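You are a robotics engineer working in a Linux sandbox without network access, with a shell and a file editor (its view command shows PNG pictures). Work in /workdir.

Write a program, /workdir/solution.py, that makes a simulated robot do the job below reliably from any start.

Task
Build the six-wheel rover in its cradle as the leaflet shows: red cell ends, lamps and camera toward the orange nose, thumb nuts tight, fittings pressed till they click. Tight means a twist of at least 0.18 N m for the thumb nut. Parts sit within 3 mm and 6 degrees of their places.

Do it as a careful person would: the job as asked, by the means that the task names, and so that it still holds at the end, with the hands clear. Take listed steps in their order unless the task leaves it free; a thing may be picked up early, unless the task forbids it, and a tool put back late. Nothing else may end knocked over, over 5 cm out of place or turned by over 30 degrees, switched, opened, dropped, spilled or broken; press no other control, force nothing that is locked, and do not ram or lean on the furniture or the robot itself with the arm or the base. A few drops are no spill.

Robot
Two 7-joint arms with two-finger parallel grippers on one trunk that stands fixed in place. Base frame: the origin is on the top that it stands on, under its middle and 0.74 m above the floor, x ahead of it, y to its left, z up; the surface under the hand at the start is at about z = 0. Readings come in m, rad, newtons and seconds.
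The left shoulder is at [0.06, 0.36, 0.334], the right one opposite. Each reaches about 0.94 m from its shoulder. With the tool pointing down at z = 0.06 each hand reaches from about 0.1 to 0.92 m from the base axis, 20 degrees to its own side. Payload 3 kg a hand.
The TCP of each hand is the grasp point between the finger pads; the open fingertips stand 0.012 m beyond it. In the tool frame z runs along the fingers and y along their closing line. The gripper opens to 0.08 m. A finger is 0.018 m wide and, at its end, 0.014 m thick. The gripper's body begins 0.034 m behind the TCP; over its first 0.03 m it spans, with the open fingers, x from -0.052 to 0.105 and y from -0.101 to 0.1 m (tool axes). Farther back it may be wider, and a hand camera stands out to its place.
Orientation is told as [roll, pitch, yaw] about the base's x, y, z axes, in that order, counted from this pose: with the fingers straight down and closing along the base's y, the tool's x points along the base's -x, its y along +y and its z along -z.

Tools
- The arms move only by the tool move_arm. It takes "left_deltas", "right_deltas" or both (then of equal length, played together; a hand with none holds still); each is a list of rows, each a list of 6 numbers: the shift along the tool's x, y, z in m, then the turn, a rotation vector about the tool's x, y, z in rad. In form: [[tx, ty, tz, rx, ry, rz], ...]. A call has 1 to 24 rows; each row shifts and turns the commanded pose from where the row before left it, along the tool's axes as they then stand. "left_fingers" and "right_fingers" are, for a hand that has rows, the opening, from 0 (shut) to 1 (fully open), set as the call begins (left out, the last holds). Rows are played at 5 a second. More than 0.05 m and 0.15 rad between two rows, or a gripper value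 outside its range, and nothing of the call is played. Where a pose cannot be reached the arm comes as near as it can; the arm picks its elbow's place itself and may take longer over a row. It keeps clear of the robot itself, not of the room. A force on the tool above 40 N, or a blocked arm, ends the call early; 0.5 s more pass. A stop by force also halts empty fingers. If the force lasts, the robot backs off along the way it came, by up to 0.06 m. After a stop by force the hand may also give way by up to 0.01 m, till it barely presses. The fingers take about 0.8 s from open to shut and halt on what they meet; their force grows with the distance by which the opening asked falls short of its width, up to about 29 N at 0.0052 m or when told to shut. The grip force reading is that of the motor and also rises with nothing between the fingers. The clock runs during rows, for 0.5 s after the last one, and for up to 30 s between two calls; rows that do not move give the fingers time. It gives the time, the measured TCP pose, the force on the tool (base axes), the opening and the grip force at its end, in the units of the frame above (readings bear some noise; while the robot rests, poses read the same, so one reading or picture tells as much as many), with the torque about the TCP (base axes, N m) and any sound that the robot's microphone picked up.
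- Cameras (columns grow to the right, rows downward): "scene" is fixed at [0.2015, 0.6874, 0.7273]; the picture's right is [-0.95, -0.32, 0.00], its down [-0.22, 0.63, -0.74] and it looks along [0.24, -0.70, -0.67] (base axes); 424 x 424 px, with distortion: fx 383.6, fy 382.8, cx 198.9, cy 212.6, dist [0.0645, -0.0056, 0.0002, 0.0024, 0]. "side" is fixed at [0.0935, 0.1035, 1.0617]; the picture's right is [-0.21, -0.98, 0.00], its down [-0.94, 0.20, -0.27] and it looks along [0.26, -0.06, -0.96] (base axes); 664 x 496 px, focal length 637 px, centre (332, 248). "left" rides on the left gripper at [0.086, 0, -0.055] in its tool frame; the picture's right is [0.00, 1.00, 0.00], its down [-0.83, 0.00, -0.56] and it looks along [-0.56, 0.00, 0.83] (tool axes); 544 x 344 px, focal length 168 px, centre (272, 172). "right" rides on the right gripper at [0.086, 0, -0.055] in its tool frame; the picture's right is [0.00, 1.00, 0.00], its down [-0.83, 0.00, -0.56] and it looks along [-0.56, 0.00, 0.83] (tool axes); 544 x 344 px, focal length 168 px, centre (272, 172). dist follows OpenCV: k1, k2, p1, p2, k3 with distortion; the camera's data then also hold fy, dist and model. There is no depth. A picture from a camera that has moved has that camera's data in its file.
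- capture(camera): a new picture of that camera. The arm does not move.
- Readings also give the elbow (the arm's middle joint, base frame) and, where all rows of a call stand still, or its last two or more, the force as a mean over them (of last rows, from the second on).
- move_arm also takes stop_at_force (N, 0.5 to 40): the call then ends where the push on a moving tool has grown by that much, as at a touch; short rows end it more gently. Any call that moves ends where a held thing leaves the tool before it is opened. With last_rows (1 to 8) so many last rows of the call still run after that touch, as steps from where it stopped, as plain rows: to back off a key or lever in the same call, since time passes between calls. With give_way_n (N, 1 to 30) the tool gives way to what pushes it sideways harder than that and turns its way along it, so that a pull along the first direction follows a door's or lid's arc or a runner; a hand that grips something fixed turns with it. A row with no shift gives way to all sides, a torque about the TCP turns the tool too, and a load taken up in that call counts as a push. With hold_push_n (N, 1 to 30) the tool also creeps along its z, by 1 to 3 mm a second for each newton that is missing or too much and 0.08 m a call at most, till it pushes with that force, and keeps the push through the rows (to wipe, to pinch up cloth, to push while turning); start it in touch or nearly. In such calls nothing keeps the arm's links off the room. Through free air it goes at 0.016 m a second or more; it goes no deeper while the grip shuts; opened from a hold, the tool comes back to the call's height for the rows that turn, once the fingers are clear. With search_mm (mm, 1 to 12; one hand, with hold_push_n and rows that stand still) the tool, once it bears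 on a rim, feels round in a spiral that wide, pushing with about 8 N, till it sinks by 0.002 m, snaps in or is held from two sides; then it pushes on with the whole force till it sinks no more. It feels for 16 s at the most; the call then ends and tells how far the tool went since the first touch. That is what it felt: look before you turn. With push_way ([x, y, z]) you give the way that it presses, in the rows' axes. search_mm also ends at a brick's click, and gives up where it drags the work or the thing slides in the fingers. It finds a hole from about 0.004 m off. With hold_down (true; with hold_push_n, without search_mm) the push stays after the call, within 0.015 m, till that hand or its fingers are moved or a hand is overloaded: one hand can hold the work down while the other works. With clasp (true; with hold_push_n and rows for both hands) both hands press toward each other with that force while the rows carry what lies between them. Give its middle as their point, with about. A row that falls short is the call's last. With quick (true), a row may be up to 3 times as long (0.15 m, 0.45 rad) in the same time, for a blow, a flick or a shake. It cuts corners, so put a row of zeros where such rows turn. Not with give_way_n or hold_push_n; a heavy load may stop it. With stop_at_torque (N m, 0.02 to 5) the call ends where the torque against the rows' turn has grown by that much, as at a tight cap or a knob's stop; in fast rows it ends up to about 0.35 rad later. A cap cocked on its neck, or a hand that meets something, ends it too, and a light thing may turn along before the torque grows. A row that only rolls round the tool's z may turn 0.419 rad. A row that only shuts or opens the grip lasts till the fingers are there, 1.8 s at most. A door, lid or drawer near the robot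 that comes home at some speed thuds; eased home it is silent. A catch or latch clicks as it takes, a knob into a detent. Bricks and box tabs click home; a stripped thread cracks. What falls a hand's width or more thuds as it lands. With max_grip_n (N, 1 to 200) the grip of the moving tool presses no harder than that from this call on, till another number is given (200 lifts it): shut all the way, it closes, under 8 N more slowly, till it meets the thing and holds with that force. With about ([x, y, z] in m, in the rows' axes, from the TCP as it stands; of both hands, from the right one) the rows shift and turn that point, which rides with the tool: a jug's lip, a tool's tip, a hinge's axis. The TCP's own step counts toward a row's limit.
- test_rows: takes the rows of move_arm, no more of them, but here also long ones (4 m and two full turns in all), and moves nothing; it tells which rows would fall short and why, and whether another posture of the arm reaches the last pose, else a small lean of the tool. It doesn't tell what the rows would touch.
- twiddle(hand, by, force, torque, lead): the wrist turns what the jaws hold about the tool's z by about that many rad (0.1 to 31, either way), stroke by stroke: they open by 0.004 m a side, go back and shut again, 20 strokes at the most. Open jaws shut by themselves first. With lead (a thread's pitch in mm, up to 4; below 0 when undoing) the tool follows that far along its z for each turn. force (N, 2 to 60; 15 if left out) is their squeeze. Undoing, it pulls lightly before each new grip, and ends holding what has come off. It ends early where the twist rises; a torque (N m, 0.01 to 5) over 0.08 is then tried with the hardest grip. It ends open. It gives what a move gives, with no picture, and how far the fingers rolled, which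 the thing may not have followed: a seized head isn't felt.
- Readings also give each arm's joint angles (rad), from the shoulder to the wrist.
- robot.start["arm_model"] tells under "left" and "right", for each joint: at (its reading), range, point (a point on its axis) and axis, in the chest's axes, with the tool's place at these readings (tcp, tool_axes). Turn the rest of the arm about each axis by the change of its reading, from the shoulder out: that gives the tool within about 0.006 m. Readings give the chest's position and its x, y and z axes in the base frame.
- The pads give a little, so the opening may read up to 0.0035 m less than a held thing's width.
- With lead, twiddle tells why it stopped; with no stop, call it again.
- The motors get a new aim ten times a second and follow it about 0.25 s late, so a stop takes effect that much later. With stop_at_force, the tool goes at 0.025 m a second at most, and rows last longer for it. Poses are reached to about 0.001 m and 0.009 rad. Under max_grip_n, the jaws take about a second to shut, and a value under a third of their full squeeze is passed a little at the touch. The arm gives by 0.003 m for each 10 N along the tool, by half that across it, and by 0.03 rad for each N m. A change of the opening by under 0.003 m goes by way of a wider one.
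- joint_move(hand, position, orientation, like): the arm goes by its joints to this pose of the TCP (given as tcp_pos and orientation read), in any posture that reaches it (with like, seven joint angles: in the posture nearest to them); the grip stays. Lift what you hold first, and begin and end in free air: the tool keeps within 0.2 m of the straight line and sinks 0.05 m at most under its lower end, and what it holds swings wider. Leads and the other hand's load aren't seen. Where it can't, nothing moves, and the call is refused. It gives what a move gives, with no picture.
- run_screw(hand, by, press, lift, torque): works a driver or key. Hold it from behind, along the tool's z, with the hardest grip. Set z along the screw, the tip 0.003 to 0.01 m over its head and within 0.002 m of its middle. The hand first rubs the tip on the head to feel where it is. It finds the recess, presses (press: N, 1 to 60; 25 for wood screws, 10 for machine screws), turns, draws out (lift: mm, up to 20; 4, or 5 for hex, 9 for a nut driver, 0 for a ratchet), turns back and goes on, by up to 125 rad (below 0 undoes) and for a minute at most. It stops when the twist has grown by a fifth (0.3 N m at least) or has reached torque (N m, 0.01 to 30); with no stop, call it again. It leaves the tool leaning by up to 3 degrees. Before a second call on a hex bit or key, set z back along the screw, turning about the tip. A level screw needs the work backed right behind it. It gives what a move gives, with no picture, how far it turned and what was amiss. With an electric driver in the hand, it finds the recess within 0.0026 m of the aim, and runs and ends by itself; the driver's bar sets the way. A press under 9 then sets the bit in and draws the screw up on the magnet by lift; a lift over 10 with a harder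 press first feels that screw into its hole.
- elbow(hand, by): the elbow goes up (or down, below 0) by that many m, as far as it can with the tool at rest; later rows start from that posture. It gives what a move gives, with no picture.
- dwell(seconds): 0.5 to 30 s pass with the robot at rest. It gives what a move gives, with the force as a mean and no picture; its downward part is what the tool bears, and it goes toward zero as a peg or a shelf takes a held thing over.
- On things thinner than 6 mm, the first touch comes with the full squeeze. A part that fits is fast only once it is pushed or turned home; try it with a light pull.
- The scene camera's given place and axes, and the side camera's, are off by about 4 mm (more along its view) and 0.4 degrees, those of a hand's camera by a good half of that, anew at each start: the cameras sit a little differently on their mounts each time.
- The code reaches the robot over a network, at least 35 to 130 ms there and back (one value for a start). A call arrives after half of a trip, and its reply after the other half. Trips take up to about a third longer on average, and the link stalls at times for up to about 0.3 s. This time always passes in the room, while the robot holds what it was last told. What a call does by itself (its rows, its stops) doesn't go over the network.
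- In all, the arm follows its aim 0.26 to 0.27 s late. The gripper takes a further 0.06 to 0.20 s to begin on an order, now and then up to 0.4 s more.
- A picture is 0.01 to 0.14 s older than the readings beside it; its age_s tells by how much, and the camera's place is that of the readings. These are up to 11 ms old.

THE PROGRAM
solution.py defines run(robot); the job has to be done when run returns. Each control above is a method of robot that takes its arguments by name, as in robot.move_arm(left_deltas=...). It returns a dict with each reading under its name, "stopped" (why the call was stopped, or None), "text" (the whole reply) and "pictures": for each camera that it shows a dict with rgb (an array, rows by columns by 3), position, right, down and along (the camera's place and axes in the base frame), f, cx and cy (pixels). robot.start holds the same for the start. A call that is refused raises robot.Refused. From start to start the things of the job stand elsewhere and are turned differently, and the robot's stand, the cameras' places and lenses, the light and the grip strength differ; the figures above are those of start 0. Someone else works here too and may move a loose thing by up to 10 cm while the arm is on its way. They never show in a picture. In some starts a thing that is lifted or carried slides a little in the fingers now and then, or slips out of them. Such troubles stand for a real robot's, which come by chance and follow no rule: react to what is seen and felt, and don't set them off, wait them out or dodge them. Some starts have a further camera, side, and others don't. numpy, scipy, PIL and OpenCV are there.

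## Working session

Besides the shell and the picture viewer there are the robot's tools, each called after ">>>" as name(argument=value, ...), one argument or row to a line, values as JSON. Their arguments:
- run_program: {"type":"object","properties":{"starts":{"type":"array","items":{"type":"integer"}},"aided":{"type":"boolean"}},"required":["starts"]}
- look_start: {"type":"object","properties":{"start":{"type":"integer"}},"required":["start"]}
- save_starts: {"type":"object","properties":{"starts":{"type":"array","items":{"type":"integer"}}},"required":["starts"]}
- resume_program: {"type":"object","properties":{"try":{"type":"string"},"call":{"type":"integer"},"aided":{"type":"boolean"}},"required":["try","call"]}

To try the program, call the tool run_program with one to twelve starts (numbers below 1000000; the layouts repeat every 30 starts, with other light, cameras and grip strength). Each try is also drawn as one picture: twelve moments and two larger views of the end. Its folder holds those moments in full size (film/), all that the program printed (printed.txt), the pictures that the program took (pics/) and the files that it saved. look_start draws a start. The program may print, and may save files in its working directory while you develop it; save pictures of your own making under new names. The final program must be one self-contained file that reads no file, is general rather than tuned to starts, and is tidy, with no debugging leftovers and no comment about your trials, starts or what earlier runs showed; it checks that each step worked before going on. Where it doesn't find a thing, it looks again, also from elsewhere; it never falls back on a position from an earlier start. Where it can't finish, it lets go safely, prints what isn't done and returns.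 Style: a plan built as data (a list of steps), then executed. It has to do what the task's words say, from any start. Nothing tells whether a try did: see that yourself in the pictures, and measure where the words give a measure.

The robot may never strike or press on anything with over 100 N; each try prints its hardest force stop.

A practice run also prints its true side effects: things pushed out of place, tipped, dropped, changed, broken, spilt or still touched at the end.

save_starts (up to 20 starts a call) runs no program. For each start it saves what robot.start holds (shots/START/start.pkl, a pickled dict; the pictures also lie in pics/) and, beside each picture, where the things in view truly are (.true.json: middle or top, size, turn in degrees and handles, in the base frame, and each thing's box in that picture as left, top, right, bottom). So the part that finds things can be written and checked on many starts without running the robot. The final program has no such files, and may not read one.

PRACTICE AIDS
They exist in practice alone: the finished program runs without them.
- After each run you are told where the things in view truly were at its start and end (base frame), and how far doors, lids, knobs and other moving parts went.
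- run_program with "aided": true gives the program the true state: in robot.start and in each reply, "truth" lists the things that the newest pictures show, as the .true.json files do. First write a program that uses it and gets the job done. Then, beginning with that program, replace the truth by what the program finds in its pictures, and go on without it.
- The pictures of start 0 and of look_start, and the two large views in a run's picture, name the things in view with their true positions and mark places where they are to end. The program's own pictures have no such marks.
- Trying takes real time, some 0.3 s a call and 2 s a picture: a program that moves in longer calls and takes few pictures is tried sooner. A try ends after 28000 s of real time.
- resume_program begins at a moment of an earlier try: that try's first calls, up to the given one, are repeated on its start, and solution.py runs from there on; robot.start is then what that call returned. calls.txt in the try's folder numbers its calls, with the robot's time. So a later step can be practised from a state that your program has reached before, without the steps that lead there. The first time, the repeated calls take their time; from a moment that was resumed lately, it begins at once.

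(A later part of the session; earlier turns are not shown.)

```bash
cd /workdir; cat src/s9_scene.py src/s12_job.py
```

```text
from s8_finding import *  # SECTION

# ======================================================================================
# What is where.
# ======================================================================================

WORK_AREA, WHOLE_TABLE = ((-460, -300), (460, 340)), ((-560, -380), (560, 400))
ACCEPTABLE, SURE_LEAD = 0.3, 12     # merit of a guess, and its lead
SURVEY_POINTS = np.array([(110, -170, 10), (350, -130, 10), (350, 60, 10), (320, 225, 10), (130, 130, 10)], float)


class Scene:
    """All that is known to be on the table."""

    def __init__(self, hands):
        self.hands, self.parts, self.missing = hands, [], list(CONTENTS)
        self.doubted = {}   # missing parts that something unknown may only have hidden, and the pictures that belied them
        self.furniture = Body(Shape(ground_solids() + furniture_solids() + cradle_solids()), pose())
        self.chassis = Body(Shape(chassis_solids()), pose())
        self.robot_shape = Shape(robot_solids([hand.arm.points[0] for hand in hands]))
        self.unseen = [Body(Shape([box('unseen', 470, 330, (0, 100))]), pose())]
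        self.bare, self.rooms = Relief().with_bodies([self.furniture]), {}

    @property
    def robot(self):
        return Body(self.robot_shape, self.hands[0].base)

    def lying(self, *without):
        """The parts that are in no hand."""
        return [p for p in self.parts if p not in without and all(p is not hand.load for hand in self.hands)]

    def loose(self):
        return [p for p in self.lying() if not p.step]

    def room(self, *without, added=()):
        bodies = [self.chassis, *self.lying(*without), *self.unseen, *added]
        key = b''.join(body.place.tobytes() for body in bodies + [self.robot])
        room = self.rooms.pop(key, None) or Room(self.bare.with_bodies(bodies), [self.robot])
        self.rooms = dict(list(self.rooms.items())[-1:] + [(key, room)])
        return room

    def ground(self, without=None):
        return self.bare.with_bodies([self.chassis, *self.lying(without)]).grown(-1, 0)

    def sight(self, view, without=None):
        return Sight(view, [self.furniture, self.chassis, self.robot, *self.lying(without)])

    def cover(self, view, *without):
        """The inverse depth of all else in a picture."""
        bodies = [body for body in (self.furniture, self.chassis, *self.lying()) if body not in without]
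        if view.hand.load:
            bodies.append(Body(view.hand.load.shape, view.tool @ view.hand.held))
        return cv2.dilate(view.draw(bodies)[0], np.ones((3, 3), np.uint8))

    def rover(self):
        return [self.chassis] + [part for part in self.parts if part.step]

    def carrier(self, step):
        """The body that the step's part is to sit on."""
        return next((part for part in self.rover()[1:] if part.kind is step.on), self.chassis)

    def seat(self, step):
        return self.carrier(step).place @ step.seat

    def lose(self, part):
        self.parts.remove(part)
        self.missing = sorted(self.missing + [part.kind], key=CONTENTS.index)

    def find_missing(self, views, low, high):
        """Searches the pictures for all that is missing, between two corners."""
        sights, wanted = [self.sight(view) for view in views], list(self.missing)
        while wanted:
            part = next((p for p, view in self.doubted.items() if p.kind is wanted[0] and not self.sight(view).belies(p)), None)
            if part is None:
                guess = Finder(sights, self.ground()).search(wanted[0], low, high, self.missing)
                if guess is None or guess.merit < ACCEPTABLE:
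                    wanted = [kind for kind in wanted if kind is not wanted[0]]
                    continue
                part = Part(guess.kind.shape, guess.place, guess.kind)
            self.parts.append(part)
            self.missing.remove(part.kind)
            self.doubted = {p: view for p, view in self.doubted.items() if p is not part and p.kind in self.missing}
            if part.kind in wanted:
                wanted.remove(part.kind)
            for sight in sights:
                sight.add([part])


def cradle_in(view, shape):
    """The pose at which the shape best matches a picture from high above, and how well it does (-1 to 1)."""
    def grid(xs, ys, z):
        return np.stack(np.meshgrid(np.arange(*xs, 3.0), np.arange(*ys, 3.0), [z]), -1)[:, :, 0]

    above, field = grid((-165, 166), (-69, 70), 500), grid((-540, 541), (-540, 541), 30)
    solids = shape.cast(above.reshape(-1, 3), np.tile(-Z, (above[..., 0].size, 1)))[1]
    hues = np.array([[1, -1, 0], [0, 0.6, -0.6], [0, 0.1, 0]], np.float32).T
    tones = np.log([rgb for rgb, *_ in PALETTE.values()] + [PALETTE['grey'][0]]).astype(np.float32) @ hues
    template = cv2.blur(tones[colour_numbers(shape.solids)[solids]].reshape(above.shape), (3, 3))
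    logs = np.log(view.rgb + np.float32(12)) @ hues
    logs[~view.free] = plain = np.median(logs[view.free], 0)

    def match(yaw):
        pixels = view.project(field @ rot(Z * yaw * DEG).T)[0].astype(np.float32)
        flat = cv2.remap(logs, pixels[..., 0], pixels[..., 1], cv2.INTER_LINEAR, borderValue=plain.tolist())
        flat += np.random.default_rng(0).normal(0, 0.02, flat.shape).astype(np.float32)
        _, likeness, _, (u, v) = cv2.minMaxLoc(cv2.matchTemplate(flat, template, cv2.TM_CCOEFF_NORMED))
        return likeness, yaw, (field[v, u] - above[0, 0]) * (1, 1, 0)

    _, yaw, _ = max(map(match, range(0, 360, 6)), key=lambda found: found[0])
    likeness, yaw, origin = max(map(match, yaw + np.arange(-4, 5)), key=lambda found: found[0])
    return pose(r=rot(Z * yaw * DEG)) @ pose(origin), likeness


class Lookout:
    """Takes the hands' cameras round and keeps the scene up to date."""

    def __init__(self, mover, scene):
        self.mover, self.scene, self.hands = mover, scene, scene.hands

    def empty_hands(self):
        return [hand for hand in self.hands if hand.load is None]

    def overview(self, hand, aside=50, ahead=400):
        side = np.sign(hand.arm.points[0, 1])
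        self.mover.travel(hand, hand.base @ pose((ahead, aside * side, 300), rot(Y * 0.5) @ TOOL_DOWN))
        return hand.look()

    def find_cradle(self):
        """Makes the cradle the origin of the world."""
        shape = Shape(self.scene.furniture.shape.solids + self.scene.chassis.shape.solids)
        for hand, aside, ahead in ((hand, *at) for at in ((50, 400), (250, 450), (120, 480)) for hand in self.hands):
            cradle, likeness = cradle_in(self.overview(hand, aside, ahead), shape)
            if likeness > 0.65:
                for each in self.hands:
                    each.base = inv(cradle) @ each.base
                return
        raise Trouble('the cradle with the chassis is not to be seen')

    def calibrate(self, hand):
        """Measures the camera's seat against the chassis, and returns the pictures taken for that."""
        end, views = np.sign(hand.base[0, :3] @ hand.arm.points[0]), [self.overview(hand)]
        tools = np.array([tool_pose((30 * end, 30, 140), 0, 43), tool_pose((20, 0, 135), -83, 6),
                          tool_pose((-40 * end, 20, 135), 0, -6), tool_pose((-20, 0, 135), 83, 6)])
        for tool, cost, joints in zip(tools, *self.mover.posture_cost(hand, self.scene.room(), tools)):
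            with noting_trouble():
                if np.isfinite(cost):
                    self.mover.travel(hand, tool, joints)
                    views.append(hand.look())
                else:
                    views.append(self.mover.look_at(PLATE_TOP * Z, 200, [hand], seen_from=[v.eye for v in views], slant=30))
        if calibrate(hand, views, Shape(chassis_solids() + cradle_solids())) < 0.4:
            raise Trouble(f'the {hand.name} camera does not show the chassis where it should')
        return views

    def sweep(self, hand, shift=(0, 0, 0), slant=0):
        """Pictures of the hand's half of the table."""
        end, views = np.sign(hand.base[0, :3] @ hand.arm.points[0]), []
        for point in (SURVEY_POINTS + shift) * (end, 1, 1):
            with noting_trouble():
                views.append(self.mover.look_at(point, 250, [hand], slant=slant))
        return views

    def survey(self):
        self.find_cradle()
        views = [view for hand in self.hands for view in self.calibrate(hand) + self.sweep(hand)]
        self.scene.find_missing(views, *WORK_AREA)
        if self.scene.missing:
            self.search_table(1)
        self.scene.unseen = []

    def search_table(self, rounds=3):
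        """Looks all over the table, each time from elsewhere, till nothing is missing."""
        for shift, slant in (((-30, 40, 0), 20), ((50, -50, 0), 0), ((-90, -60, 0), 35))[:rounds]:
            views = []
            for hand in sorted(self.empty_hands(), key=lambda hand: hand in self.mover.parked):
                views += self.sweep(hand, shift, slant)
                self.review(views)
                self.scene.find_missing(views, *WHOLE_TABLE)
                if not self.scene.missing:
                    return

    def review(self, views):
        """Takes the loose parts that the pictures belie for missing, and returns where they were."""
        sights = [self.scene.sight(view) for view in views]
        gone = {part: sight.view for part in self.scene.loose() for sight in sights if sight.belies(part)}
        for part in gone:
            self.scene.lose(part)
        self.scene.doubted.update(gone)
        return [part.middle for part in gone]

    def search_round(self, point):
        """Looks for what is missing near the point, and then all over the table."""
        views, point = [], point * (1, 1, 0) + 20 * Z
        for slant in (0, 30, 40, 40):
            with noting_trouble():
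                views.append(self.mover.look_at(point, 250, self.empty_hands(), seen_from=[v.eye for v in views], slant=slant))
            if len(views) > 1:
                self.review(views[-2:])
                self.scene.find_missing(views, point[:2] - 170, point[:2] + 170)
            if not self.scene.missing:
                return
        self.search_table()

    def inspect(self, part):
        """Measures a loose part from near by, from as many sides as it takes.  Returns whether all is where it was."""
        views, kind = [], part.kind
        for slant in (15, 40, 50, 50, 40):
            views.append(self.mover.look_at(part.middle, 125 + 1.1 * kind.radius, self.empty_hands(), part, [v.eye for v in views], slant))
            gone = self.review(views[-1:])
            if gone:
                self.search_round(np.mean(gone, 0))
                return False
            if len(views) > 1:
                finder = Finder([self.scene.sight(view, part) for view in views], self.scene.ground(part))
                poses = np.r_[[part.place], finder.rough(kind, apply(part.place, kind.marker), finder.sights)[0]]
                guess = finder.best_way_round(kind, poses, finder.sights)
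                if guess.merit > ACCEPTABLE:
                    part.place = guess.place
                if guess.merit > CONVINCING - 0.05 * len(views) and guess.lead > SURE_LEAD:
                    break
        if guess.merit > ACCEPTABLE:
            return True
        self.scene.lose(part)
        self.search_round(part.middle)
        return False
from s11_handling import *  # SECTION

# ======================================================================================
# The job.
# ======================================================================================

ROUNDS_PER_STEP = 20
FIRST_IDEA = pose((300, 0, 0), rot(-90 * DEG * Z))  # of the cradle in the base frame: as near as it may stand


class Job:
    def __init__(self, robot):
        self.hands = [Hand(robot, name) for name in ('left', 'right')]
        for hand in self.hands:
            hand.base = inv(FIRST_IDEA)
        self.scene = Scene(self.hands)
        self.mover = Mover(robot, self.hands, self.scene)
        self.lookout, self.handler = Lookout(self.mover, self.scene), Handler(self.mover, self.scene)

    def planner(self, kind, seat=None):
        return Planner(self.mover, self.scene, kind, seat)

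    def not_done(self):
        return [step for step in PLAN if all(part.step is not step for part in self.scene.parts)]

    def begin(self):
        """Draws the hands back from the wall and its shelf, and looks round."""
        for hand in self.hands:
            x, _, z = hand.reported[:3, 3]
            back = shifted(hand.reported, min(450 - x, 0) * X)
            hand.move([hand.base @ back, hand.base @ shifted(back, max(340 - z, 0) * Z)], opening=FULL_OPENING)
        self.lookout.survey()

    def unload(self, away_from=()):
        """Puts down what the hands hold, and looks for what they have lost."""
        for hand in self.hands:
            if hand.load and not hand.slipped and hand.opening > 1:
                choice = self.planner(hand.load.kind).put_down(hand, away_from)
                if choice is None:
                    raise Trouble(f'there is nowhere to put the {hand.load.kind.name} down')
                self.handler.put_down(hand, choice)
            elif hand.load:
                part, hand.load = hand.load, None
                self.scene.lose(part)
                self.handler.lift(hand, 30)
                self.lookout.search_round(hand.pose[:3, 3])

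    def fetch(self, part, planner, waiting=()):
        """Picks the part up and returns the hand that has it, or else makes room for that."""
        if not self.lookout.inspect(part):
            raise Trouble('things have been moved')
        choice = planner.pick(part.place, self.scene.room(part))
        if choice:
            self.handler.take(part, choice)
            return choice.hand
        blockers = [other for other in planner.blockers(part) if other not in waiting]
        if blockers and len(waiting) < 2:
            return self.move_aside(blockers[0], (*waiting, part))
        choice = planner.shove(part)
        if choice is None:
            raise Trouble(f'the {part.kind.name} cannot be got at')
        self.handler.shove(part, choice)

    def move_aside(self, part, waiting=()):
        if self.fetch(part, self.planner(part.kind), waiting):
            self.unload([other.middle for other in waiting])

    def in_the_way(self, step):
        """A loose part that lies under the step's seat, or that could not be picked up once the seat is taken."""
        built = Body(step.kind.shape, self.scene.seat(step))
        for part in self.scene.loose():
            if np.linalg.norm((part.middle - built.place[:3, 3])[:2]) < 170:
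                under = Relief().with_bodies([part]).grown(2, 2).clearance(built.place[None], step.kind.cloud)[0] < 0
                if part.kind is not step.kind and under:
                    return part
                if part.kind is not step.kind and not self.planner(part.kind).pick(part.place, self.scene.room(part, added=[built])):
                    return part

    def advance(self, step):
        """Does the step, or the next thing that it needs."""
        self.unload()
        if all(part.kind is not step.kind for part in self.scene.loose()):
            self.lookout.search_table()
        parts = [part for part in self.scene.loose() if part.kind is step.kind]
        if not parts:
            raise Trouble(f'no {step.kind.name} is to be seen')
        obstacle = self.in_the_way(step)
        if obstacle:
            return self.move_aside(obstacle)
        planner = self.planner(step.kind, self.scene.seat(step))
        picks = [planner.pick(part.place, self.scene.room(part)) for part in parts]
        hand = self.fetch(parts[np.argmin([pick.cost if pick else np.inf for pick in picks])], planner)
        if hand and planner.fitting(hand):
            self.handler.build_in(hand, step, planner)
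        elif hand:
            choice = planner.put_down(hand)
            if choice:
                self.handler.put_down(hand, choice)

    def carry_out(self, step):
        for _ in range(ROUNDS_PER_STEP):
            try:
                self.advance(step)
            except Trouble as trouble:
                print(f'In {step}: {trouble}.')
            if step not in self.not_done():
                return print(f'Done: {step}.')
        raise Trouble(f'{step} does not succeed')

    def finish(self):
        with noting_trouble():
            self.unload()
        for hand in self.hands:
            with noting_trouble():
                self.mover.park(hand)
        for step in self.not_done():
            print(f'Not done: {step}.')


def run(robot):
    job = Job(robot)
    try:
        job.begin()
        for step in PLAN:
            job.carry_out(step)
    except Trouble as trouble:
        print(f'Giving up: {trouble}.')
    job.finish()
```

```bash
cd /workdir; cat src/s10_planning.py
```

```text
from s9_scene import *  # SECTION

# ======================================================================================
# Choosing how to hold a part, so that it can be both picked up and built in, if need be
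# after it has been put down and taken anew.  Costs are on one scale; infinite is impossible.
# ======================================================================================

PAD_HALF_WIDTH, PAD_BACK, PAD_TIP, RECESS = 9.0, -5.0, 12.0, 2.3
STEEPEST, REGRASP_COST, NUT_PLAY = 62 * DEG, 1.2, 5.0
SLIDE_STEP, SLIDE_STEPS = 3.0, 24
PALM = Shape(palm_solids())


@dataclass
class Grasps:
    """Tool poses in a part's frame, with the width between the pads and the costs of each."""
    tools: np.ndarray
    widths: np.ndarray
    costs: np.ndarray
    fitting_costs: np.ndarray

    def __getitem__(self, chosen):
        return Grasps(*(column[chosen] for column in vars(self).values()))

    def with_turns(self, turns):
        """Each of them after each of the turns."""
        repeated = self[np.tile(np.arange(len(self.tools)), len(turns))]
        repeated.tools = (turns[:, None] @ self.tools).reshape(-1, 4, 4)
        return repeated


def squeeze(points):
    """For a part's points in the tool frame: the middle between the shut pads' contacts, the width there and how
    deep in the fingers they bear.  None if they would get no sure hold."""
    x, y, z = points[np.abs(points[:, 0]) < PAD_HALF_WIDTH + 2.5].T

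    def under_pad(margin):
        return (np.abs(x) < PAD_HALF_WIDTH + margin) & (z > PAD_BACK - min(margin, 0)) & (z < PAD_TIP + margin)

    sure, possible = under_pad(-2.8), under_pad(1.2)
    if not sure.any() or np.ptp(y[possible]) > min(np.ptp(y[sure]) + 0.5, FULL_OPENING - 4):
        return None
    middle, width = (y[sure].max() + y[sure].min()) / 2, np.ptp(y[sure])
    if np.any((z <= PAD_BACK) & (np.abs(y - middle) > width / 2 + RECESS)):
        return None
    contacts = [np.c_[x, z][under_pad(0) & (side * (y - middle) > width / 2 - 0.3)] for side in BOTH]
    one, other = (contact.mean(0) for contact in contacts)
    if np.linalg.norm(one - other) > 4:
        return None
    return np.insert((one + other) / 2, 1, middle), width, PAD_TIP - max(contact[:, 1].min() for contact in contacts)


@functools.cache
def grasps_of(kind):
    found = []
    for pinch in kind.pinches:
        first = frame(np.cross(pinch.axis, X if abs(pinch.axis[0]) < 0.9 else Y), pinch.axis)
        for point, angle, back in itertools.product(pinch.points, range(0, 360, 10), (0, 3, 6, 9)):
            tool = pose(point, first @ rot(Y * angle * DEG)) @ pose(-back * Z)
            hold = squeeze(apply(inv(tool), kind.shape.cloud(1.5)))
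            if hold and np.hypot(hold[0][0], hold[0][2] - back) < 8:
                middle, width, depth = hold
                cost = pinch.cost + 0.35 * max(0, 1 - depth / 12) + 0.007 * abs(apply(inv(tool), kind.balance)[0])
                for way in (tool @ pose(middle * Y, rot(half * np.pi * Z)) for half in (0, 1)):
                    if PALM.depth_inside(apply(inv(way), kind.cloud)).max() < -2:
                        found.append((way, width, cost, pinch.fitting_cost))
    return Grasps(*map(np.array, zip(*found)))


def slope_cost(tools):
    slope = np.arccos(np.clip(-tools[..., 2, 2], -1, 1))
    return np.where(slope < STEEPEST, 0.9 * slope ** 2, np.inf)


@functools.cache
def table_costs(kind):
    """For each of a kind's ways to rest, the cost of each grasp on a clear table."""
    grasps, out = grasps_of(kind), []
    turned = grasps.with_turns(kind.turns)
    for up in kind.rests:
        tools = pose(-(kind.cloud @ up).min() * Z, up_to_z(up)) @ turned.tools
        upward = tools[:, 2, :3]
        lowest = np.minimum((upward @ np.array([(x, 0, PAD_TIP) for x in (-9, 9)]).T).min(1) - np.abs(upward[:, 1]) * (turned.widths / 2 + 20),
                            (upward @ PALM.corners.reshape(-1, 3).T).min(1) - 3)
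        out.append(np.where(tools[:, 2, 3] + lowest > 1.5, slope_cost(tools), np.inf).reshape(len(kind.turns), -1).min(0))
    return np.array(out) + grasps.costs


def slide(part, way, aside):
    """Where a fingertip touches a part when it comes this way, off its middle by a share of its half breadth,
    and the places that the part then passes through."""
    place, across, places = part.place, np.cross(Z, way), []
    points = apply(place, part.kind.cloud) - apply(place, part.kind.balance)
    lane = apply(place, part.kind.balance) @ across + aside * np.abs(points @ across).max()
    inertia, front, touch = 0.6 * (points[:, :2] ** 2).sum(1).mean(), None, None
    for _ in range(SLIDE_STEPS):
        points, centre = apply(place, part.kind.cloud), apply(place, part.kind.balance)
        points = points[np.abs(points @ across - lane) < PAD_HALF_WIDTH]
        if front is None:
            front = (points @ way).min()
            touch = front * way + lane * across + min(centre[2], points[:, 2].min() + 10) * Z
        front += SLIDE_STEP
        depths = (front - points @ way).clip(0)
        if not depths.any():
            break
        arm = np.cross(Z, np.average(points, 0, depths) - centre)
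        shift = np.linalg.solve(np.eye(3) + np.outer(arm, arm) / inertia, depths.max() * way)
        place = pose(shift) @ turns_about(centre, rot(Z * (arm @ shift) / inertia)) @ place
        places.append(place)
    return touch, np.array(places)


@dataclass
class Choice:
    """A pose of a hand about a part."""
    cost: float
    hand: Hand
    tool: np.ndarray
    joints: np.ndarray
    width: float
    place: np.ndarray           # of the part
    stroke: np.ndarray = None   # of a push


class Planner:
    """Plans the handling of parts of one kind that are to go to one seat, or with no seat just out of the way."""

    def __init__(self, mover, scene, kind, seat=None):
        self.mover, self.scene, self.kind, self.seat = mover, scene, kind, seat
        self.grasps, on_table, self.random = grasps_of(kind), table_costs(kind), np.random.default_rng(0)
        anywhere = self.grasps.fitting_costs + 1.5 * slope_cost(self.grasps.tools)
        at_seat = dict.fromkeys(mover.hands, anywhere) if seat is None else self.seat_costs()
        via_table = np.inf
        for _ in range(4):
            self.rest_costs = (on_table + np.minimum(np.min(list(at_seat.values()), 0), via_table)).min(1)
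            via_table = REGRASP_COST + (on_table + self.rest_costs[:, None]).min(0)
        self.onward = {hand: np.minimum(costs, via_table) for hand, costs in at_seat.items()}

    def arm_costs(self, hand, room, tools):
        """The posture costs of many poses; those that are nearly alike share one."""
        keys = np.c_[tools[:, :3, 1:3].reshape(-1, 6) * 5, tools[:, :3, 3] / 60].round()
        _, first, which = np.unique(keys, axis=0, return_index=True, return_inverse=True)
        return self.mover.posture_cost(hand, room, tools[first])[0][which.ravel()]

    def fitting_costs(self, room, tools, widths):
        """The hand's costs at the seat.  About a nut it has to stand straight and be free to turn."""
        cost = 1.5 * slope_cost(tools)
        if self.kind.fastening != 'screw':
            upright = np.isfinite(cost)
            cost[upright] += room.hand_cost(tools[upright], widths[upright])
            return cost
        cost[-tools[:, 2, 2] < np.cos(4 * DEG)] = np.inf
        for k in np.nonzero(np.isfinite(cost))[0]:
            strokes = tools[k] @ pose(0.7 * -Z, rot(np.outer(np.arange(12), Z) * np.pi / 6))
            cost[k] += room.hand_cost(strokes, np.full(12, widths[k] + 2 * NUT_PLAY)).max()
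        return cost

    def seat_costs(self):
        room, turns = self.scene.room(), self.kind.turns
        grasps = self.grasps.with_turns(turns)
        tools, cost = self.seat @ grasps.tools, grasps.fitting_costs.copy()
        fit = np.isfinite(cost)
        cost[fit] += self.fitting_costs(room, tools[fit], grasps.widths[fit])
        fit, by_hand = np.isfinite(cost), {hand: cost.copy() for hand in self.mover.hands}
        for hand, total in by_hand.items():
            total[fit] += self.arm_costs(hand, room, tools[fit])
        return {hand: total.reshape(len(turns), -1).min(0) for hand, total in by_hand.items()}

    def cheapest(self, room, tools, widths, places, bounds, hand_cost=None):
        """The best choice among the poses; bounds holds, for each hand, what each costs before hand and arm are tried."""
        least, best = np.min(list(bounds.values()), 0), None
        order = np.argsort(least)[:np.isfinite(least).sum()]
        for batch in np.array_split(order, len(order) // 250 + 1):
            if not len(batch) or (best and least[batch[0]] > best.cost - 0.1):
                break
            cramped = (hand_cost or room.hand_cost)(tools[batch], widths[batch])
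            for hand, bound in bounds.items():
                total = bound[batch] + cramped
                free = np.nonzero(total < (best.cost if best else np.inf))[0]
                total = total[free] + self.arm_costs(hand, room, tools[batch[free]])
                few = free[np.argsort(total)[:6]]
                cost, joints = self.mover.posture_cost(hand, room, tools[batch[few]])
                for c, k, q in zip(cost + bound[batch[few]] + cramped[few], batch[few], joints):
                    if c < (best.cost if best else np.inf):
                        best = Choice(c, hand, tools[k], q, widths[k], places[k])
        return best

    def pick(self, place, room):
        """The best way to pick up a part that lies there, or None."""
        turns = self.kind.turns
        grasps = self.grasps.with_turns(turns)
        tools, places = place @ grasps.tools, np.repeat(place @ turns, len(self.grasps.tools), 0)
        bounds = {hand: slope_cost(tools) + grasps.costs + np.tile(onward, len(turns)) + 0.03 * (hand in self.mover.parked)
                  for hand, onward in self.onward.items()}
        return self.cheapest(room, tools, grasps.widths, places, bounds)

    def fitting(self, hand):
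        """The best way to bring what the hand holds to the seat, or None."""
        room, places = self.scene.room(), self.seat @ self.kind.turns
        tools = places @ inv(hand.held)
        held_as = self.grasps.tools[:, :3] - inv(hand.held)[:3]
        nearest = np.argmin(np.linalg.norm(held_as[..., 3], axis=1) / 8 + np.linalg.norm(held_as[..., :3], axis=(1, 2)))
        bounds = {hand: self.grasps.fitting_costs[nearest] + 0.03 * gap(hand.pose, tools)[1]}
        return self.cheapest(room, tools, np.full(len(tools), hand.width), places, bounds, functools.partial(self.fitting_costs, room))

    def press(self, place):
        """The best pose of the shut fingers just over the top of a part that stands there, or None."""
        tip = apply(place, (self.kind.top + 2) * Z)
        tools = np.array([tool_pose(tip, yaw, pitch) @ pose(-(PAD_TIP + PAD_HALF_WIDTH * abs(np.tan(pitch * DEG))) * Z)
                          for yaw in range(0, 360, 15) for pitch in (0, 15, -15, 30, -30)])
        bounds = {hand: 2 * slope_cost(tools) + 0.2 * (hand in self.mover.parked) for hand in self.mover.hands}
        return self.cheapest(self.scene.room(), tools, np.zeros(len(tools)), [place] * len(tools), bounds)

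    def clear_spots(self, near, away_from):
        """Level places on the table and the mat with the most room round them, and a cost for each."""
        heights = self.scene.room().tight.heights[::3, ::3]
        level = ndimage.maximum_filter(heights, 3) - ndimage.minimum_filter(heights, 3) < 1
        flat, free = (3 * ndimage.distance_transform_edt(mask) for mask in (level & (heights < 13), heights < 20))
        xs, ys = (np.arange(n) * 3 + corner for n, corner in zip(heights.shape, Relief.CORNER))
        points = np.stack(np.broadcast_arrays(xs[:, None], ys, heights - 0.8), -1)
        cost = (1 - (free - self.kind.radius) / 70).clip(0) + np.linalg.norm(points[..., :2] - near[:2], axis=-1) / 1500
        cost[(flat < min(0.85 * self.kind.radius, 60)) | (np.abs(points[..., 0]) > 400) | (np.abs(points[..., 1] - 10) > 230)] = np.inf
        for point in away_from:
            cost[np.linalg.norm(points[..., :2] - point[:2], axis=-1) < 130 + self.kind.radius] = np.inf
        cost[(np.abs(points[..., 0]) < 190) & (np.abs(points[..., 1]) < 125 + self.kind.radius)] += 3
        spots = []
        while len(spots) < 10 and np.isfinite(cost.min()):
            best = np.unravel_index(cost.argmin(), cost.shape)
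            spots.append((points[best], 0.4 * cost[best]))
            cost[np.linalg.norm(points[..., :2] - points[best][:2], axis=-1) < 55] = np.inf
        return spots

    def put_down(self, hand, away_from=()):
        """The best way to put down what the hand holds, so that it can be taken anew, or None."""
        kind, room, best = self.kind, self.scene.room(), None
        ways = np.array([pose(-(kind.cloud @ up).min() * Z, rot(Z * yaw * DEG) @ up_to_z(up)) @ kind.turns
                         for up in kind.rests for yaw in range(0, 360, 30)]).reshape(-1, 4, 4)
        ways[:, :2, 3] -= (ways[:, :3, :3] @ kind.middle + ways[:, :3, 3])[:, :2]
        slopes = slope_cost(ways @ inv(hand.held))
        costs = slopes + np.repeat(self.rest_costs.clip(0, 9), len(ways) // len(kind.rests))
        for k, (spot, cramped) in enumerate(self.clear_spots(hand.pose[:3, 3], away_from) * 2):
            places, whims = shifted(ways, spot), np.repeat(self.random.random(len(ways) // len(kind.turns)), len(kind.turns))
            bounds = np.where(room.easy.clearance(places, kind.feet) > -3.5, costs + 0.04 * k * whims, np.inf)
            choice = self.cheapest(room, places @ inv(hand.held), np.full(len(ways), hand.width), places, {hand: bounds})
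            if choice:
                way, again = gap(choice.place, places)[1].argmin(), self.pick(choice.place, room)
                choice.cost += slopes[way] - bounds[way] + cramped + (again.cost if again else 20)
                best = min(choice, best or choice, key=lambda c: c.cost)
            if best and best.cost < costs.min() + 0.3 + 0.05 * k:
                break
        return best

    def blockers(self, part):
        """The loose parts that stand in the way of the best hold that the part would offer without them."""
        others = [other for other in self.scene.loose() if other is not part]
        choice = self.pick(part.place, self.scene.room(part, *others))
        if choice is None:
            return []
        points = np.r_[finger_points(choice.width, choice.width + 5), PALM_POINTS]
        way = choice.tool @ pose(-np.outer((0, 22, 45), Z))
        return [other for other in others if np.linalg.norm(other.middle - part.middle) < 150 + other.kind.radius
                and Relief().with_bodies([other]).grown(2, 1).clearance(way, points).min() < 0]

    def shove(self, part):
        """The best way to push a part with the shut fingers to where it can be picked up, or None."""
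        room, ground, options = self.scene.room(part), self.scene.ground(part), []
        for way, aside in itertools.product(ring(np.arange(16) * np.pi / 8), (0, 0.55, -0.55)):
            touch, turning = slide(part, way, aside)
            guided = pose(np.outer(np.arange(1, SLIDE_STEPS + 1), SLIDE_STEP * way)) @ part.place
            free, free_if_guided = (np.cumprod(ground.clearance(t, self.kind.feet) > -1.5).sum() for t in (turning, guided))
            places, free = (guided, free_if_guided) if free < min(5, len(turning), free_if_guided) else (turning, free)
            for steps in {min(free, len(places) // 2), free} if free > 4 else ():
                choice = self.pusher(room, part, touch, way * steps * SLIDE_STEP)
                if choice:
                    choice.place = ground.lowered(places[steps - 1][None], self.kind.feet)[0]
                    choice.cost += 0.6 * gap(part.place, choice.place)[1] + 0.1 * abs((choice.place - part.place)[2, 3])
                    options.append(choice)
        options = sorted(options, key=lambda option: option.cost)[:30]
        for option in options:
            again = self.pick(option.place, room)
            option.cost += again.cost if again else 20 - np.linalg.norm(option.stroke) / 20
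        return min(options, key=lambda option: option.cost, default=None)

    def pusher(self, room, part, touch, stroke):
        """The best pose of the shut fingers just behind a point of the part, for pushing it by the stroke."""
        way, fingers = unit(stroke), finger_points(0, 0)
        turns = np.array([tool_pose((0, 0, 0), yaw + np.arctan2(way[1], way[0]) / DEG, pitch)
                          for yaw in range(0, 360, 45) for pitch in (0, 20, -20, 40, -40)])
        turned, top = apply(turns, fingers), apply(part.place, self.kind.cloud)[:, 2].max()
        lowest = turned[..., 2].min(1)
        front = np.where(turned[..., 2] - lowest[:, None] < top - touch[2] + 2, turned @ way, -np.inf).max(1)
        tips = turned[..., :2].mean(1, where=turned[..., 2:] < lowest[:, None, None] + 4)
        tools = pose(touch - np.c_[tips, lowest + 3] - (front - tips @ way[:2] + 3)[:, None] * way) @ turns
        path = [shifted(tools, f * stroke) for f in np.linspace(0, 1, 8)]
        spare = np.min([np.minimum(room.tight.clearance(t, fingers) - 1, room.easy.clearance(t, PALM_POINTS)) for t in path], 0)
        raised = (-spare).clip(0)
        free = np.nonzero(touch[2] - 3 + raised < min(top - 4, touch[2] + 5))[0]
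        tools, best = pose(raised[free, None] * Z) @ tools[free], None
        for hand in self.mover.hands if len(free) else ():
            costs, joints = self.mover.posture_cost(hand, room, np.r_[tools, shifted(tools, stroke)])
            costs = costs.reshape(2, -1).max(0) + slope_cost(tools) + 0.05 * raised[free]
            if costs.min() < (best.cost if best else np.inf):
                best = Choice(costs.min(), hand, tools[costs.argmin()], joints[costs.argmin()], 0, part.place, stroke)
        return best
```

```bash
cd /workdir; cat src/s11_handling.py; cat dev/harness.py dev/lg.py dev/sm.py dev/ed.py dev/ana.py
```

```text
from s10_planning import *  # SECTION

# ======================================================================================
# Handling the parts.
# ======================================================================================

HOVER, TOUCH, PUSH = 45.0, 5.0, 20.0    # mm before a grasp; N at a touch and to push a part home
SUNK = 2.0                              # mm over its seat, at most, for a part that is in
TIGHT, NUT_PITCH, NUT_RUN_IN = 0.25, 1.25, 8.5      # N m; mm a turn; mm over its seat once it is on the stud


class Handler:
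    """Picks parts up, puts them down and builds them in."""

    def __init__(self, mover, scene):
        self.mover, self.scene = mover, scene

    def withdraw(self, hand, part):
        """Draws the open fingers off the part."""
        hand.move(self.way_off(hand, part, hand.pose), stop_at_force=GUARD)

    def lift(self, hand, by):
        if not hand.move([shifted(hand.pose, by * Z)], stop_at_force=2 * GUARD):
            raise Trouble(f'the {hand.name} hand was stopped: {hand.stopped}')

    def let_go(self, hand):
        """Opens the fingers as far as there is room, and draws them back."""
        part, play = hand.load, self.scene.room().play(hand.pose, hand.width)
        hand.set_fingers(hand.width + 2 * play)
        part.place, hand.load = hand.pose @ hand.held, None
        self.withdraw(hand, part)

    def way_off(self, hand, part, tool):
        """Two poses: back along the fingers till they are clear of the part, and from there straight up."""
        backs, points = np.array([22, 33, 45, 60, 75, 90]), hand.points()
        poses = tool @ pose(-np.outer(backs, Z))
        free = max(1, np.cumprod(self.scene.room(part).tight.clearance(poses, points) > -0.5).sum())
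        clear = Relief().with_bodies([part]).grown(2, 2).clearance(poses[:free], points) > 0
        last = clear.argmax() if clear.any() else free - 1
        return [poses[last], shifted(poses[last], max(HOVER - backs[last], 1) * Z)]

    def take(self, part, choice):
        hand = choice.hand
        hand.set_fingers(choice.width + 2 * self.scene.room(part).play(choice.tool, choice.width))
        back, hover = self.way_off(hand, part, choice.tool)
        self.mover.travel(hand, hover, choice.joints)
        view = hand.look()
        belief = stiffness_at(inv(part.place) @ pose(part.middle), (2, 2, 0.1), (0.3, 0.3, 4))
        place, support = fit_edges(part, [view], [self.scene.cover(view, part)], belief, (5, 4, 3, 2, 1.5))
        shift, turn = part.kind.apart(part.place, place)
        if support < 0.3 or shift > 5 or turn > 0.15 or self.scene.sight(view).belies(part):
            raise Trouble(f'the {part.kind.name} is no longer where it was')
        (back, tool), part.place = place @ inv(part.place) @ [back, choice.tool], place
        if not hand.move([back, tool], stop_at_force=TOUCH) and gap(hand.pose, tool)[0] > 2:
            self.mover.barred.append((hand, tool))
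            hand.move([back, hover], stop_at_force=GUARD)
            raise Trouble(f'the fingers met something on their way to the {part.kind.name}')
        opening = hand.opening
        hand.set_fingers(0)
        if not hand.grips(choice.width):
            found = hand.opening
            hand.set_fingers(opening)
            hand.move([back, hover], stop_at_force=GUARD)
            raise Trouble(f'the fingers shut to {found:.0f} mm on the {part.kind.name}')
        along_pads = twist(untwist(inv(hand.pose) @ tool) * (1, 0, 1, 0, 1, 0))
        hand.load, hand.held, hand.width = part, along_pads @ inv(choice.tool) @ choice.place, choice.width
        self.lift(hand, 25)

    def measure_hold(self, hand, view):
        """The pose of the load in the tool's frame; if it has slid in the fingers, the hand learns of it."""
        def fitted(shift, turn, reaches):
            belief = stiffness_at(inv(hand.held), shift, turn)
            place, support = fit_edges(Body(hand.load.shape, view.tool @ hand.held), [view], [np.zeros(view.free.shape)], belief, reaches)
            return inv(view.tool) @ place, support

        if not hand.grips(hand.width):
            raise Trouble(f'the {hand.load.kind.name} is no longer held as it was')
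        held, support = fitted((0.5, 0.15, 0.15), (0.4, 1, 0.4), (3, 2, 1.5, 1.5))
        slid, slid_support = fitted((4, 0.3, 4), (1, 10, 1), (10, 8, 6, 4, 3, 2, 1.5, 1.5))
        if slid_support > support + 0.12:
            hand.held = held = slid
        return held

    def put_down(self, hand, choice):
        self.mover.travel(hand, shifted(choice.tool, 20 * Z), choice.joints)
        tool = choice.place @ inv(self.measure_hold(hand, hand.look()))
        hand.move([shifted(tool, 12 * Z), shifted(tool, -5 * Z)], stop_at_force=3)
        if hand.pose[2, 3] - tool[2, 3] > 6 and not hand.slipped:
            self.mover.barred.append((hand, tool))
            self.lift(hand, 25)
            raise Trouble(f'something is in the way where the {hand.load.kind.name} was to be put down')
        self.let_go(hand)

    def shove(self, part, choice):
        hand = choice.hand
        hand.set_fingers(0)
        self.mover.travel(hand, shifted(choice.tool, 30 * Z), choice.joints)
        if hand.move([choice.tool, shifted(choice.tool, choice.stroke)], stop_at_force=TOUCH):
            part.place = choice.place
        else:
            self.mover.barred.append((hand, choice.tool))
        hand.move([shifted(hand.pose, -2 * unit(choice.stroke))])
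        self.lift(hand, 30)

    def measure_rover(self, step, views):
        """Brings the rover's place up to date by the edges of what the step's part is to sit on."""
        carrier = self.scene.carrier(step)
        bodies = [carrier] + [part for part in self.scene.rover()[1:] if part.step.on is step.on]
        shape = Shape([solid for body in bodies for solid in moved(body.shape.solids, body.place)])
        belief = stiffness_at(self.scene.seat(step), (1, 1, 0.15), (0.05, 0.05, 0.5))
        change, support = fit_edges(Body(shape, pose()), views, [self.scene.cover(v, *bodies) for v in views], belief, (5, 3, 2, 1.5), 3)
        if support > 0.25:
            for body in self.scene.rover():
                body.place = twist(untwist(change) * (1, 1, 0, 0, 0, 1)) @ body.place

    def offer(self, hand, step, choice):
        """Brings the load close over its seat, and returns the tool's pose for having it in."""
        turn, views = inv(self.scene.seat(step)) @ choice.place, []
        clear = 4 - min(self.scene.room().tight.clearance(choice.place[None], step.kind.cloud)[0], -10)
        self.mover.travel(hand, shifted(choice.tool, (clear + 25) * Z), choice.joints)
        for height in (clear, clear - 1, clear - 2):
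            views.append(hand.look())
            hand_held = self.measure_hold(hand, views[-1])
            self.measure_rover(step, views[-2:])
            tool = self.scene.seat(step) @ turn @ inv(hand_held)
            if np.any(np.array(gap(tool, choice.tool)) > (14, 0.35)):
                raise Trouble(f'the {step.kind.name} has slid in the fingers')
            aside = np.linalg.norm((hand.pose @ hand_held - self.scene.seat(step))[:2, 3])
            if len(views) > 1 and aside < 1.5:
                break
            self.mover.glide(hand, shifted(tool, height * Z), stop_at_force=GUARD)
        return tool

    def insert(self, hand, step, tool):
        """Lowers the load, feeling for its holes if need be.  Returns whether it went in."""
        def is_in():
            limit = NUT_RUN_IN if step.kind.fastening == 'screw' else SUNK
            return hand.clicks > clicks or hand.pose[2, 3] - tool[2, 3] < limit

        clicks, height = hand.clicks, hand.pose[2, 3] - tool[2, 3]
        hand.move([shifted(tool, (height - 2) * Z), shifted(tool, -4 * Z)], stop_at_force=1.4 * TOUCH)
        if not is_in() and not hand.slipped:
            hand.push_down(PUSH if step.kind.fastening == 'click' else PUSH / 2, search_mm=4)
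        if step.kind.fastening == 'click' and hand.clicks == clicks and is_in() and not hand.slipped:
            hand.push_down(PUSH)
        if hand.slipped:
            raise Trouble(f'the {step.kind.name} left the fingers')
        return is_in()

    def press(self, choice):
        """Presses a part home with the shut fingers."""
        hand = choice.hand
        hand.set_fingers(0)
        self.mover.travel(hand, shifted(choice.tool, 12 * Z), choice.joints)
        hand.move([shifted(choice.tool, -12 * Z)], stop_at_force=1.3 * PUSH)
        self.lift(hand, HOVER)

    def tighten(self, hand, tool):
        """Runs the nut that the hand holds down its stud.  Returns whether it got tight at its seat."""
        part, tight = hand.load, False
        for _ in range(4):
            hand.twiddle(by=31, force=30, torque=TIGHT, lead=NUT_PITCH)
            tight = 'rose to the torque' in hand.text
            if tight or 'on nothing' in hand.text:
                break
        part.place, hand.load = hand.pose @ hand.held, None
        self.withdraw(hand, part)
        return tight

    def is_seated(self, part, step, view):
        """Whether the picture shows the part within its seat's tolerance."""
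        seated = Part(part.shape, self.scene.seat(step), part.kind)
        place, support = fit_edges(seated, [view], [self.scene.cover(view, part)], stiffness(1, 2), (5, 4, 3, 2, 1.5))
        shift, turn = part.kind.apart(seated.place, place)
        return support > 0.3 and shift < 2.5 and turn < 5 * DEG and not self.scene.sight(view, part).belies(seated)

    def build_in(self, hand, step, planner):
        """Takes the load to its seat and makes it fast there."""
        part, clicks = hand.load, sum(each.clicks for each in self.mover.hands)
        for _ in range(3):
            choice = planner.fitting(hand)
            if choice is None:
                raise Trouble(f'the {part.kind.name} cannot be brought to its seat in this hold')
            tool = self.offer(hand, step, choice)
            if self.insert(hand, step, tool):
                break
            self.lift(hand, 20)
        else:
            raise Trouble(f'the {part.kind.name} does not go in')
        if part.kind.fastening == 'screw':
            fast = self.tighten(hand, tool)
        else:
            self.let_go(hand)
            fast = part.kind.fastening == 'set' or sum(each.clicks for each in self.mover.hands) > clicks
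        if not fast and part.kind.top:
            part.place = self.scene.seat(step)
            choice = planner.press(part.place)
            if choice:
                self.press(choice)
                hand, fast = choice.hand, sum(each.clicks for each in self.mover.hands) > clicks
        if not self.is_seated(part, step, hand.look()):
            raise Trouble(f'the {part.kind.name} is not in its seat')
        if not fast:
            raise Trouble(f'the {part.kind.name} is not fast')
        part.place, part.step = self.scene.seat(step), step
"""development harness: logs, snapshots, resume"""
import sys,re,os,json,pickle,builtins,traceback,resource,io; sys.path[:0]=['/workdir/src','/workdir/dev']
os.environ['OMP_NUM_THREADS']=os.environ['OPENBLAS_NUM_THREADS']='1'
import s12_job,s11_handling,s9_scene,s8_finding,s10_planning
from s12_job import *
from rec import *
np.set_printoptions(suppress=True,precision=2,linewidth=200)
KINDS=list(dict.fromkeys(CONTENTS))
def shared(robot): return [robot]+KINDS+[k.shape for k in KINDS]+PLAN
def dump(obj,robot,path):
    ids={id(o):i for i,o in enumerate(shared(robot))}
    class P(pickle.Pickler):
        def persistent_id(s,o): return ids.get(id(o))
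    P(open(path,'wb')).dump(obj)
def restore(robot,path):
    class U(pickle.Unpickler):
        def persistent_load(s,i): return shared(robot)[i]
    job=U(open(path,'rb')).load(); sc=job.scene; sc.bare=Relief().with_bodies([sc.furniture]); return job
def snapshot(job,rb):
    sc=job.scene; bare,rooms=sc.bare,sc.rooms; sc.bare,sc.rooms=None,{}
    dump(job,rb,f'snap_{rb.n}.pkl'); sc.bare,sc.rooms=bare,rooms
I=lambda v:np.round(v).astype(int).tolist()
tl=lambda T:np.arccos(-T[2,2].clip(-1,1))/DEG
def tw(T): return (untwist(T)/[1,1,1,DEG,DEG,DEG]).round(1).tolist()
def watch(cls,name,before=None,after=None):
    fn=getattr(cls,name)
    def w(*a,**k):
        if before: before(*a,**k)
        r=fn(*a,**k)
        if after: after(r,*a,**k)
        return r
    setattr(cls,name,w)
def instrument(rb):
    say=rb.say
    def fitlog(r,body,views,*a,**k):
        who=sys._getframe(2).f_code.co_name; P=views[-1].tool if who=='fitted' else pose(apply(body.place,body.shape.centres.mean(0)))
        say('  fit',who,'sup %.2f'%r[1],tw(inv(P)@r[0]@inv(body.place)@P))
    watch(s11_handling,'fit_edges',after=fitlog)
    watch(Job,'advance',before=lambda j,st:(snapshot(j,rb),say(f'== #{rb.n} {st} cpu {time.process_time():.0f}')))
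    watch(Finder,'best_way_round',after=lambda g,*a:sys._getframe(2).f_code.co_name=='inspect' and say('  guess',g.kind.name,I(apply(g.place,g.kind.middle)),'up',g.place[2,:3].round(2),'m %.2f s %.2f lead %.0f'%(g.match,g.support,min(g.lead,999))))
    def pre(sc,*a): rb.had=list(sc.parts)
    watch(Scene,'find_missing',before=pre,after=lambda r,sc,*a:say('  scene +',[(p.kind.name,I(p.middle)) for p in sc.parts if p not in rb.had],'missing',[k.name for k in sc.missing]))
    watch(Scene,'lose',before=lambda sc,p:say('  lose',p.kind.name,I(p.middle),sys._getframe(2).f_code.co_name))
    ch=lambda c:f'{c.hand.name} c={c.cost:.2f} tilt {tl(c.tool):.0f} w={c.width:.1f} g={I((inv(c.place)@c.tool)[:3,3])} at {I(c.place[:3,3])} up {c.place[2,:3].round(2)}'
    watch(Handler,'take',before=lambda s,p,c:say('> take',p.kind.name,ch(c)))
    watch(Handler,'put_down',before=lambda s,h,c:say('> put',ch(c)))
    watch(Handler,'shove',before=lambda s,p,c:say('> shove',p.kind.name,ch(c),I(c.stroke)))
    watch(Handler,'offer',before=lambda s,h,st,c:say('> offer',ch(c)))
    watch(Handler,'press',before=lambda s,c:say('> press',ch(c)))
    def ins(s,h,st,tool,*a): rb.goal=(h,tool); say('> insert from',(h.pose-tool)[:3,3].round(1))
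    watch(Handler,'insert',before=ins,after=lambda r,*a:setattr(rb,'goal',None))
    rb.goal=None
    watch(Hand,'move',after=lambda r,h,*a,**k:rb.goal and say('  rel',(h.pose-rb.goal[1])[:3,3].round(1),'F',h.force.round(1),'T',h.torque.round(2)))
    watch(Handler,'tighten',after=lambda r,s,h,tool:say('  tight',r,(h.pose-tool)[:3,3].round(1)))
def make(resume=None,until=None):
    def run(robot):
        rb=Rec(robot); out=builtins.print; instrument(rb); notes=[]
        def quiet(*a,**k):
            if 'file' in k: return out(*a,**k)
            rb.say('!!',*a); notes.append(' '.join(map(str,a)))
        builtins.print=quiet
        try:
            if resume:
                d,n=resume; job=restore(rb,f'/workdir/runs/{d}/snap_{n}.pkl'); rb.n=n
                for h in job.hands:
                    if 'left_tcp_pos' in robot.start: h.note(robot.start)
                try:
                    for step in job.not_done()[:until]: job.carry_out(step)
                except Trouble as t: print('Giving up',t)
                if not until: job.finish()
            else: s12_job.run(rb)
        except Exception: rb.say(traceback.format_exc()); notes.append('CRASH '+traceback.format_exc().strip().split('\n')[-1])
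        finally: builtins.print=out
        done=sum(n.startswith('Done') for n in notes); rest=[n for n in notes if not n.startswith(('Done','Not done'))]
        msg=f'done {done} troubles {len(rest)} t={rb.t:.0f} cpu {time.process_time():.0f} mem {resource.getrusage(0).ru_maxrss//1024} '+(rest[-1][:100] if rest and done<19 else '')
        rb.say('END',msg); print(msg)
    return run
"""lg.py RUN [from [to]] [-v]: short view of a log"""
import sys,re,glob
v='-v' in sys.argv; a=[x for x in sys.argv[1:] if x!='-v']
d=glob.glob(f'/workdir/runs/{a[0]}*')[0]; lo=int(a[1]) if len(a)>1 else 0; hi=int(a[2]) if len(a)>2 else 1e9; n=0
for l in open(d+'/log.txt'):
    l=l.rstrip(); m=re.match(r'#(\d+)',l)
    if m:
        n=int(m.group(1))
        if not v and not re.search('stopped|heard|REFUSED|reach|twiddle',l): continue
        l=re.sub(r' push_way=\[.*?\]| t=[\d.]+| move_arm|the (left|right) tool went since the first touch|\((left|right) hand\)|stopped in row \d+ ','',l)
        if not v: l=re.sub(r' F \[.*?\]','',l)
    if lo<=n<=hi: print(l.replace(', ',',').replace('-0.0','0').replace('.0,',',').replace('.0]',']')[:(600 if 'scene' in l and v else 200)])
"""sm.py RUN: one line of troubles per try"""
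import sys,glob,re
for d in sorted(glob.glob(f'/workdir/runs/{sys.argv[1]}_*')):
    n=0; out=[]
    for l in open(d+'/log.txt'):
        m=re.match(r'#(\d+)',l); n=int(m.group(1)) if m else n
        if l.startswith('!!') and not l.startswith(('!! Done','!! Not done')): out.append(f'  #{n} '+re.sub(r'In step \d+, | at x = | mm|; the commanded.*|stopped \(\w+ hand\): |Going on without that: ',' ',l[3:].strip())[:130])
        elif m and re.search(r'heard: (?!snap( \||$))',l): out.append(f'  #{n} '+l[l.index('heard'):].strip()[:40])
        elif l.startswith(('END','Traceback','> shove')): out.append(f'  #{n} '+l.strip()[:110])
    print(d.split('/')[-1]); print('\n'.join(out if len(out)<16 else out[:11]+['  ...']+out[-4:]))
def sub(f,a,b,n=1):
    f='/workdir/src/'+[x for x in __import__('os').listdir('/workdir/src') if x.startswith(f+'_') and x.endswith('.py')][0]
    s=open(f).read(); assert s.count(a)==n,(f,a,s.count(a)); open(f,'w').write(s.replace(a,b))
def fn(f,name,new):
    """replaces a function or method"""
    import re
    f='/workdir/src/'+[x for x in __import__('os').listdir('/workdir/src') if x.startswith(f+'_') and x.endswith('.py')][0]
    s=open(f).read(); m=list(re.finditer(r'^( *)def '+name+r'\(',s,re.M)); assert len(m)==1,(name,len(m)); m=m[0]
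    e=re.compile(r'\n\n+(?= {0,%d}\S)|\n*\Z'%len(m.group(1))).search(s,m.end())
    open(f,'w').write(s[:m.start()]+new.strip('\n')+s[e.start():] if new.strip() else s[:m.start()].rstrip('\n')+s[e.start():])
"""views of a harness run, with the calibration of its snapshots"""
from off import *
import harness
from harness import *
def load_run(run,at=None):
    d=glob.glob(f'/workdir/runs/{run}*')[0]; C=calls(d); snaps=sorted(int(f.split('_')[-1][:-4]) for f in glob.glob(d+'/snap_*.pkl'))
    n=max([s for s in snaps if at is None or s<=at] or snaps[:1])
    class Rb: Refused=Exception
    job=restore(Rb,f'{d}/snap_{n}.pkl'); H={h.name:h for h in job.hands}; first=int(re.search(r'^#(\d+)',open(d+'/log.txt').read(),re.M).group(1))-1
    def view(k):
        for name,kw,r in C[1:k-first+1]:
            if not isinstance(r,str) and name not in('capture','test_rows'):
                for h in H.values(): h.note(r)
        return View(H[kw['camera']],r['pictures'][kw['camera']])
    return job,view,[k+first for k,c in enumerate(C) if c[0]=='capture'],{k+first:c for k,c in enumerate(C)}
def raw(v): return u8(v)
```

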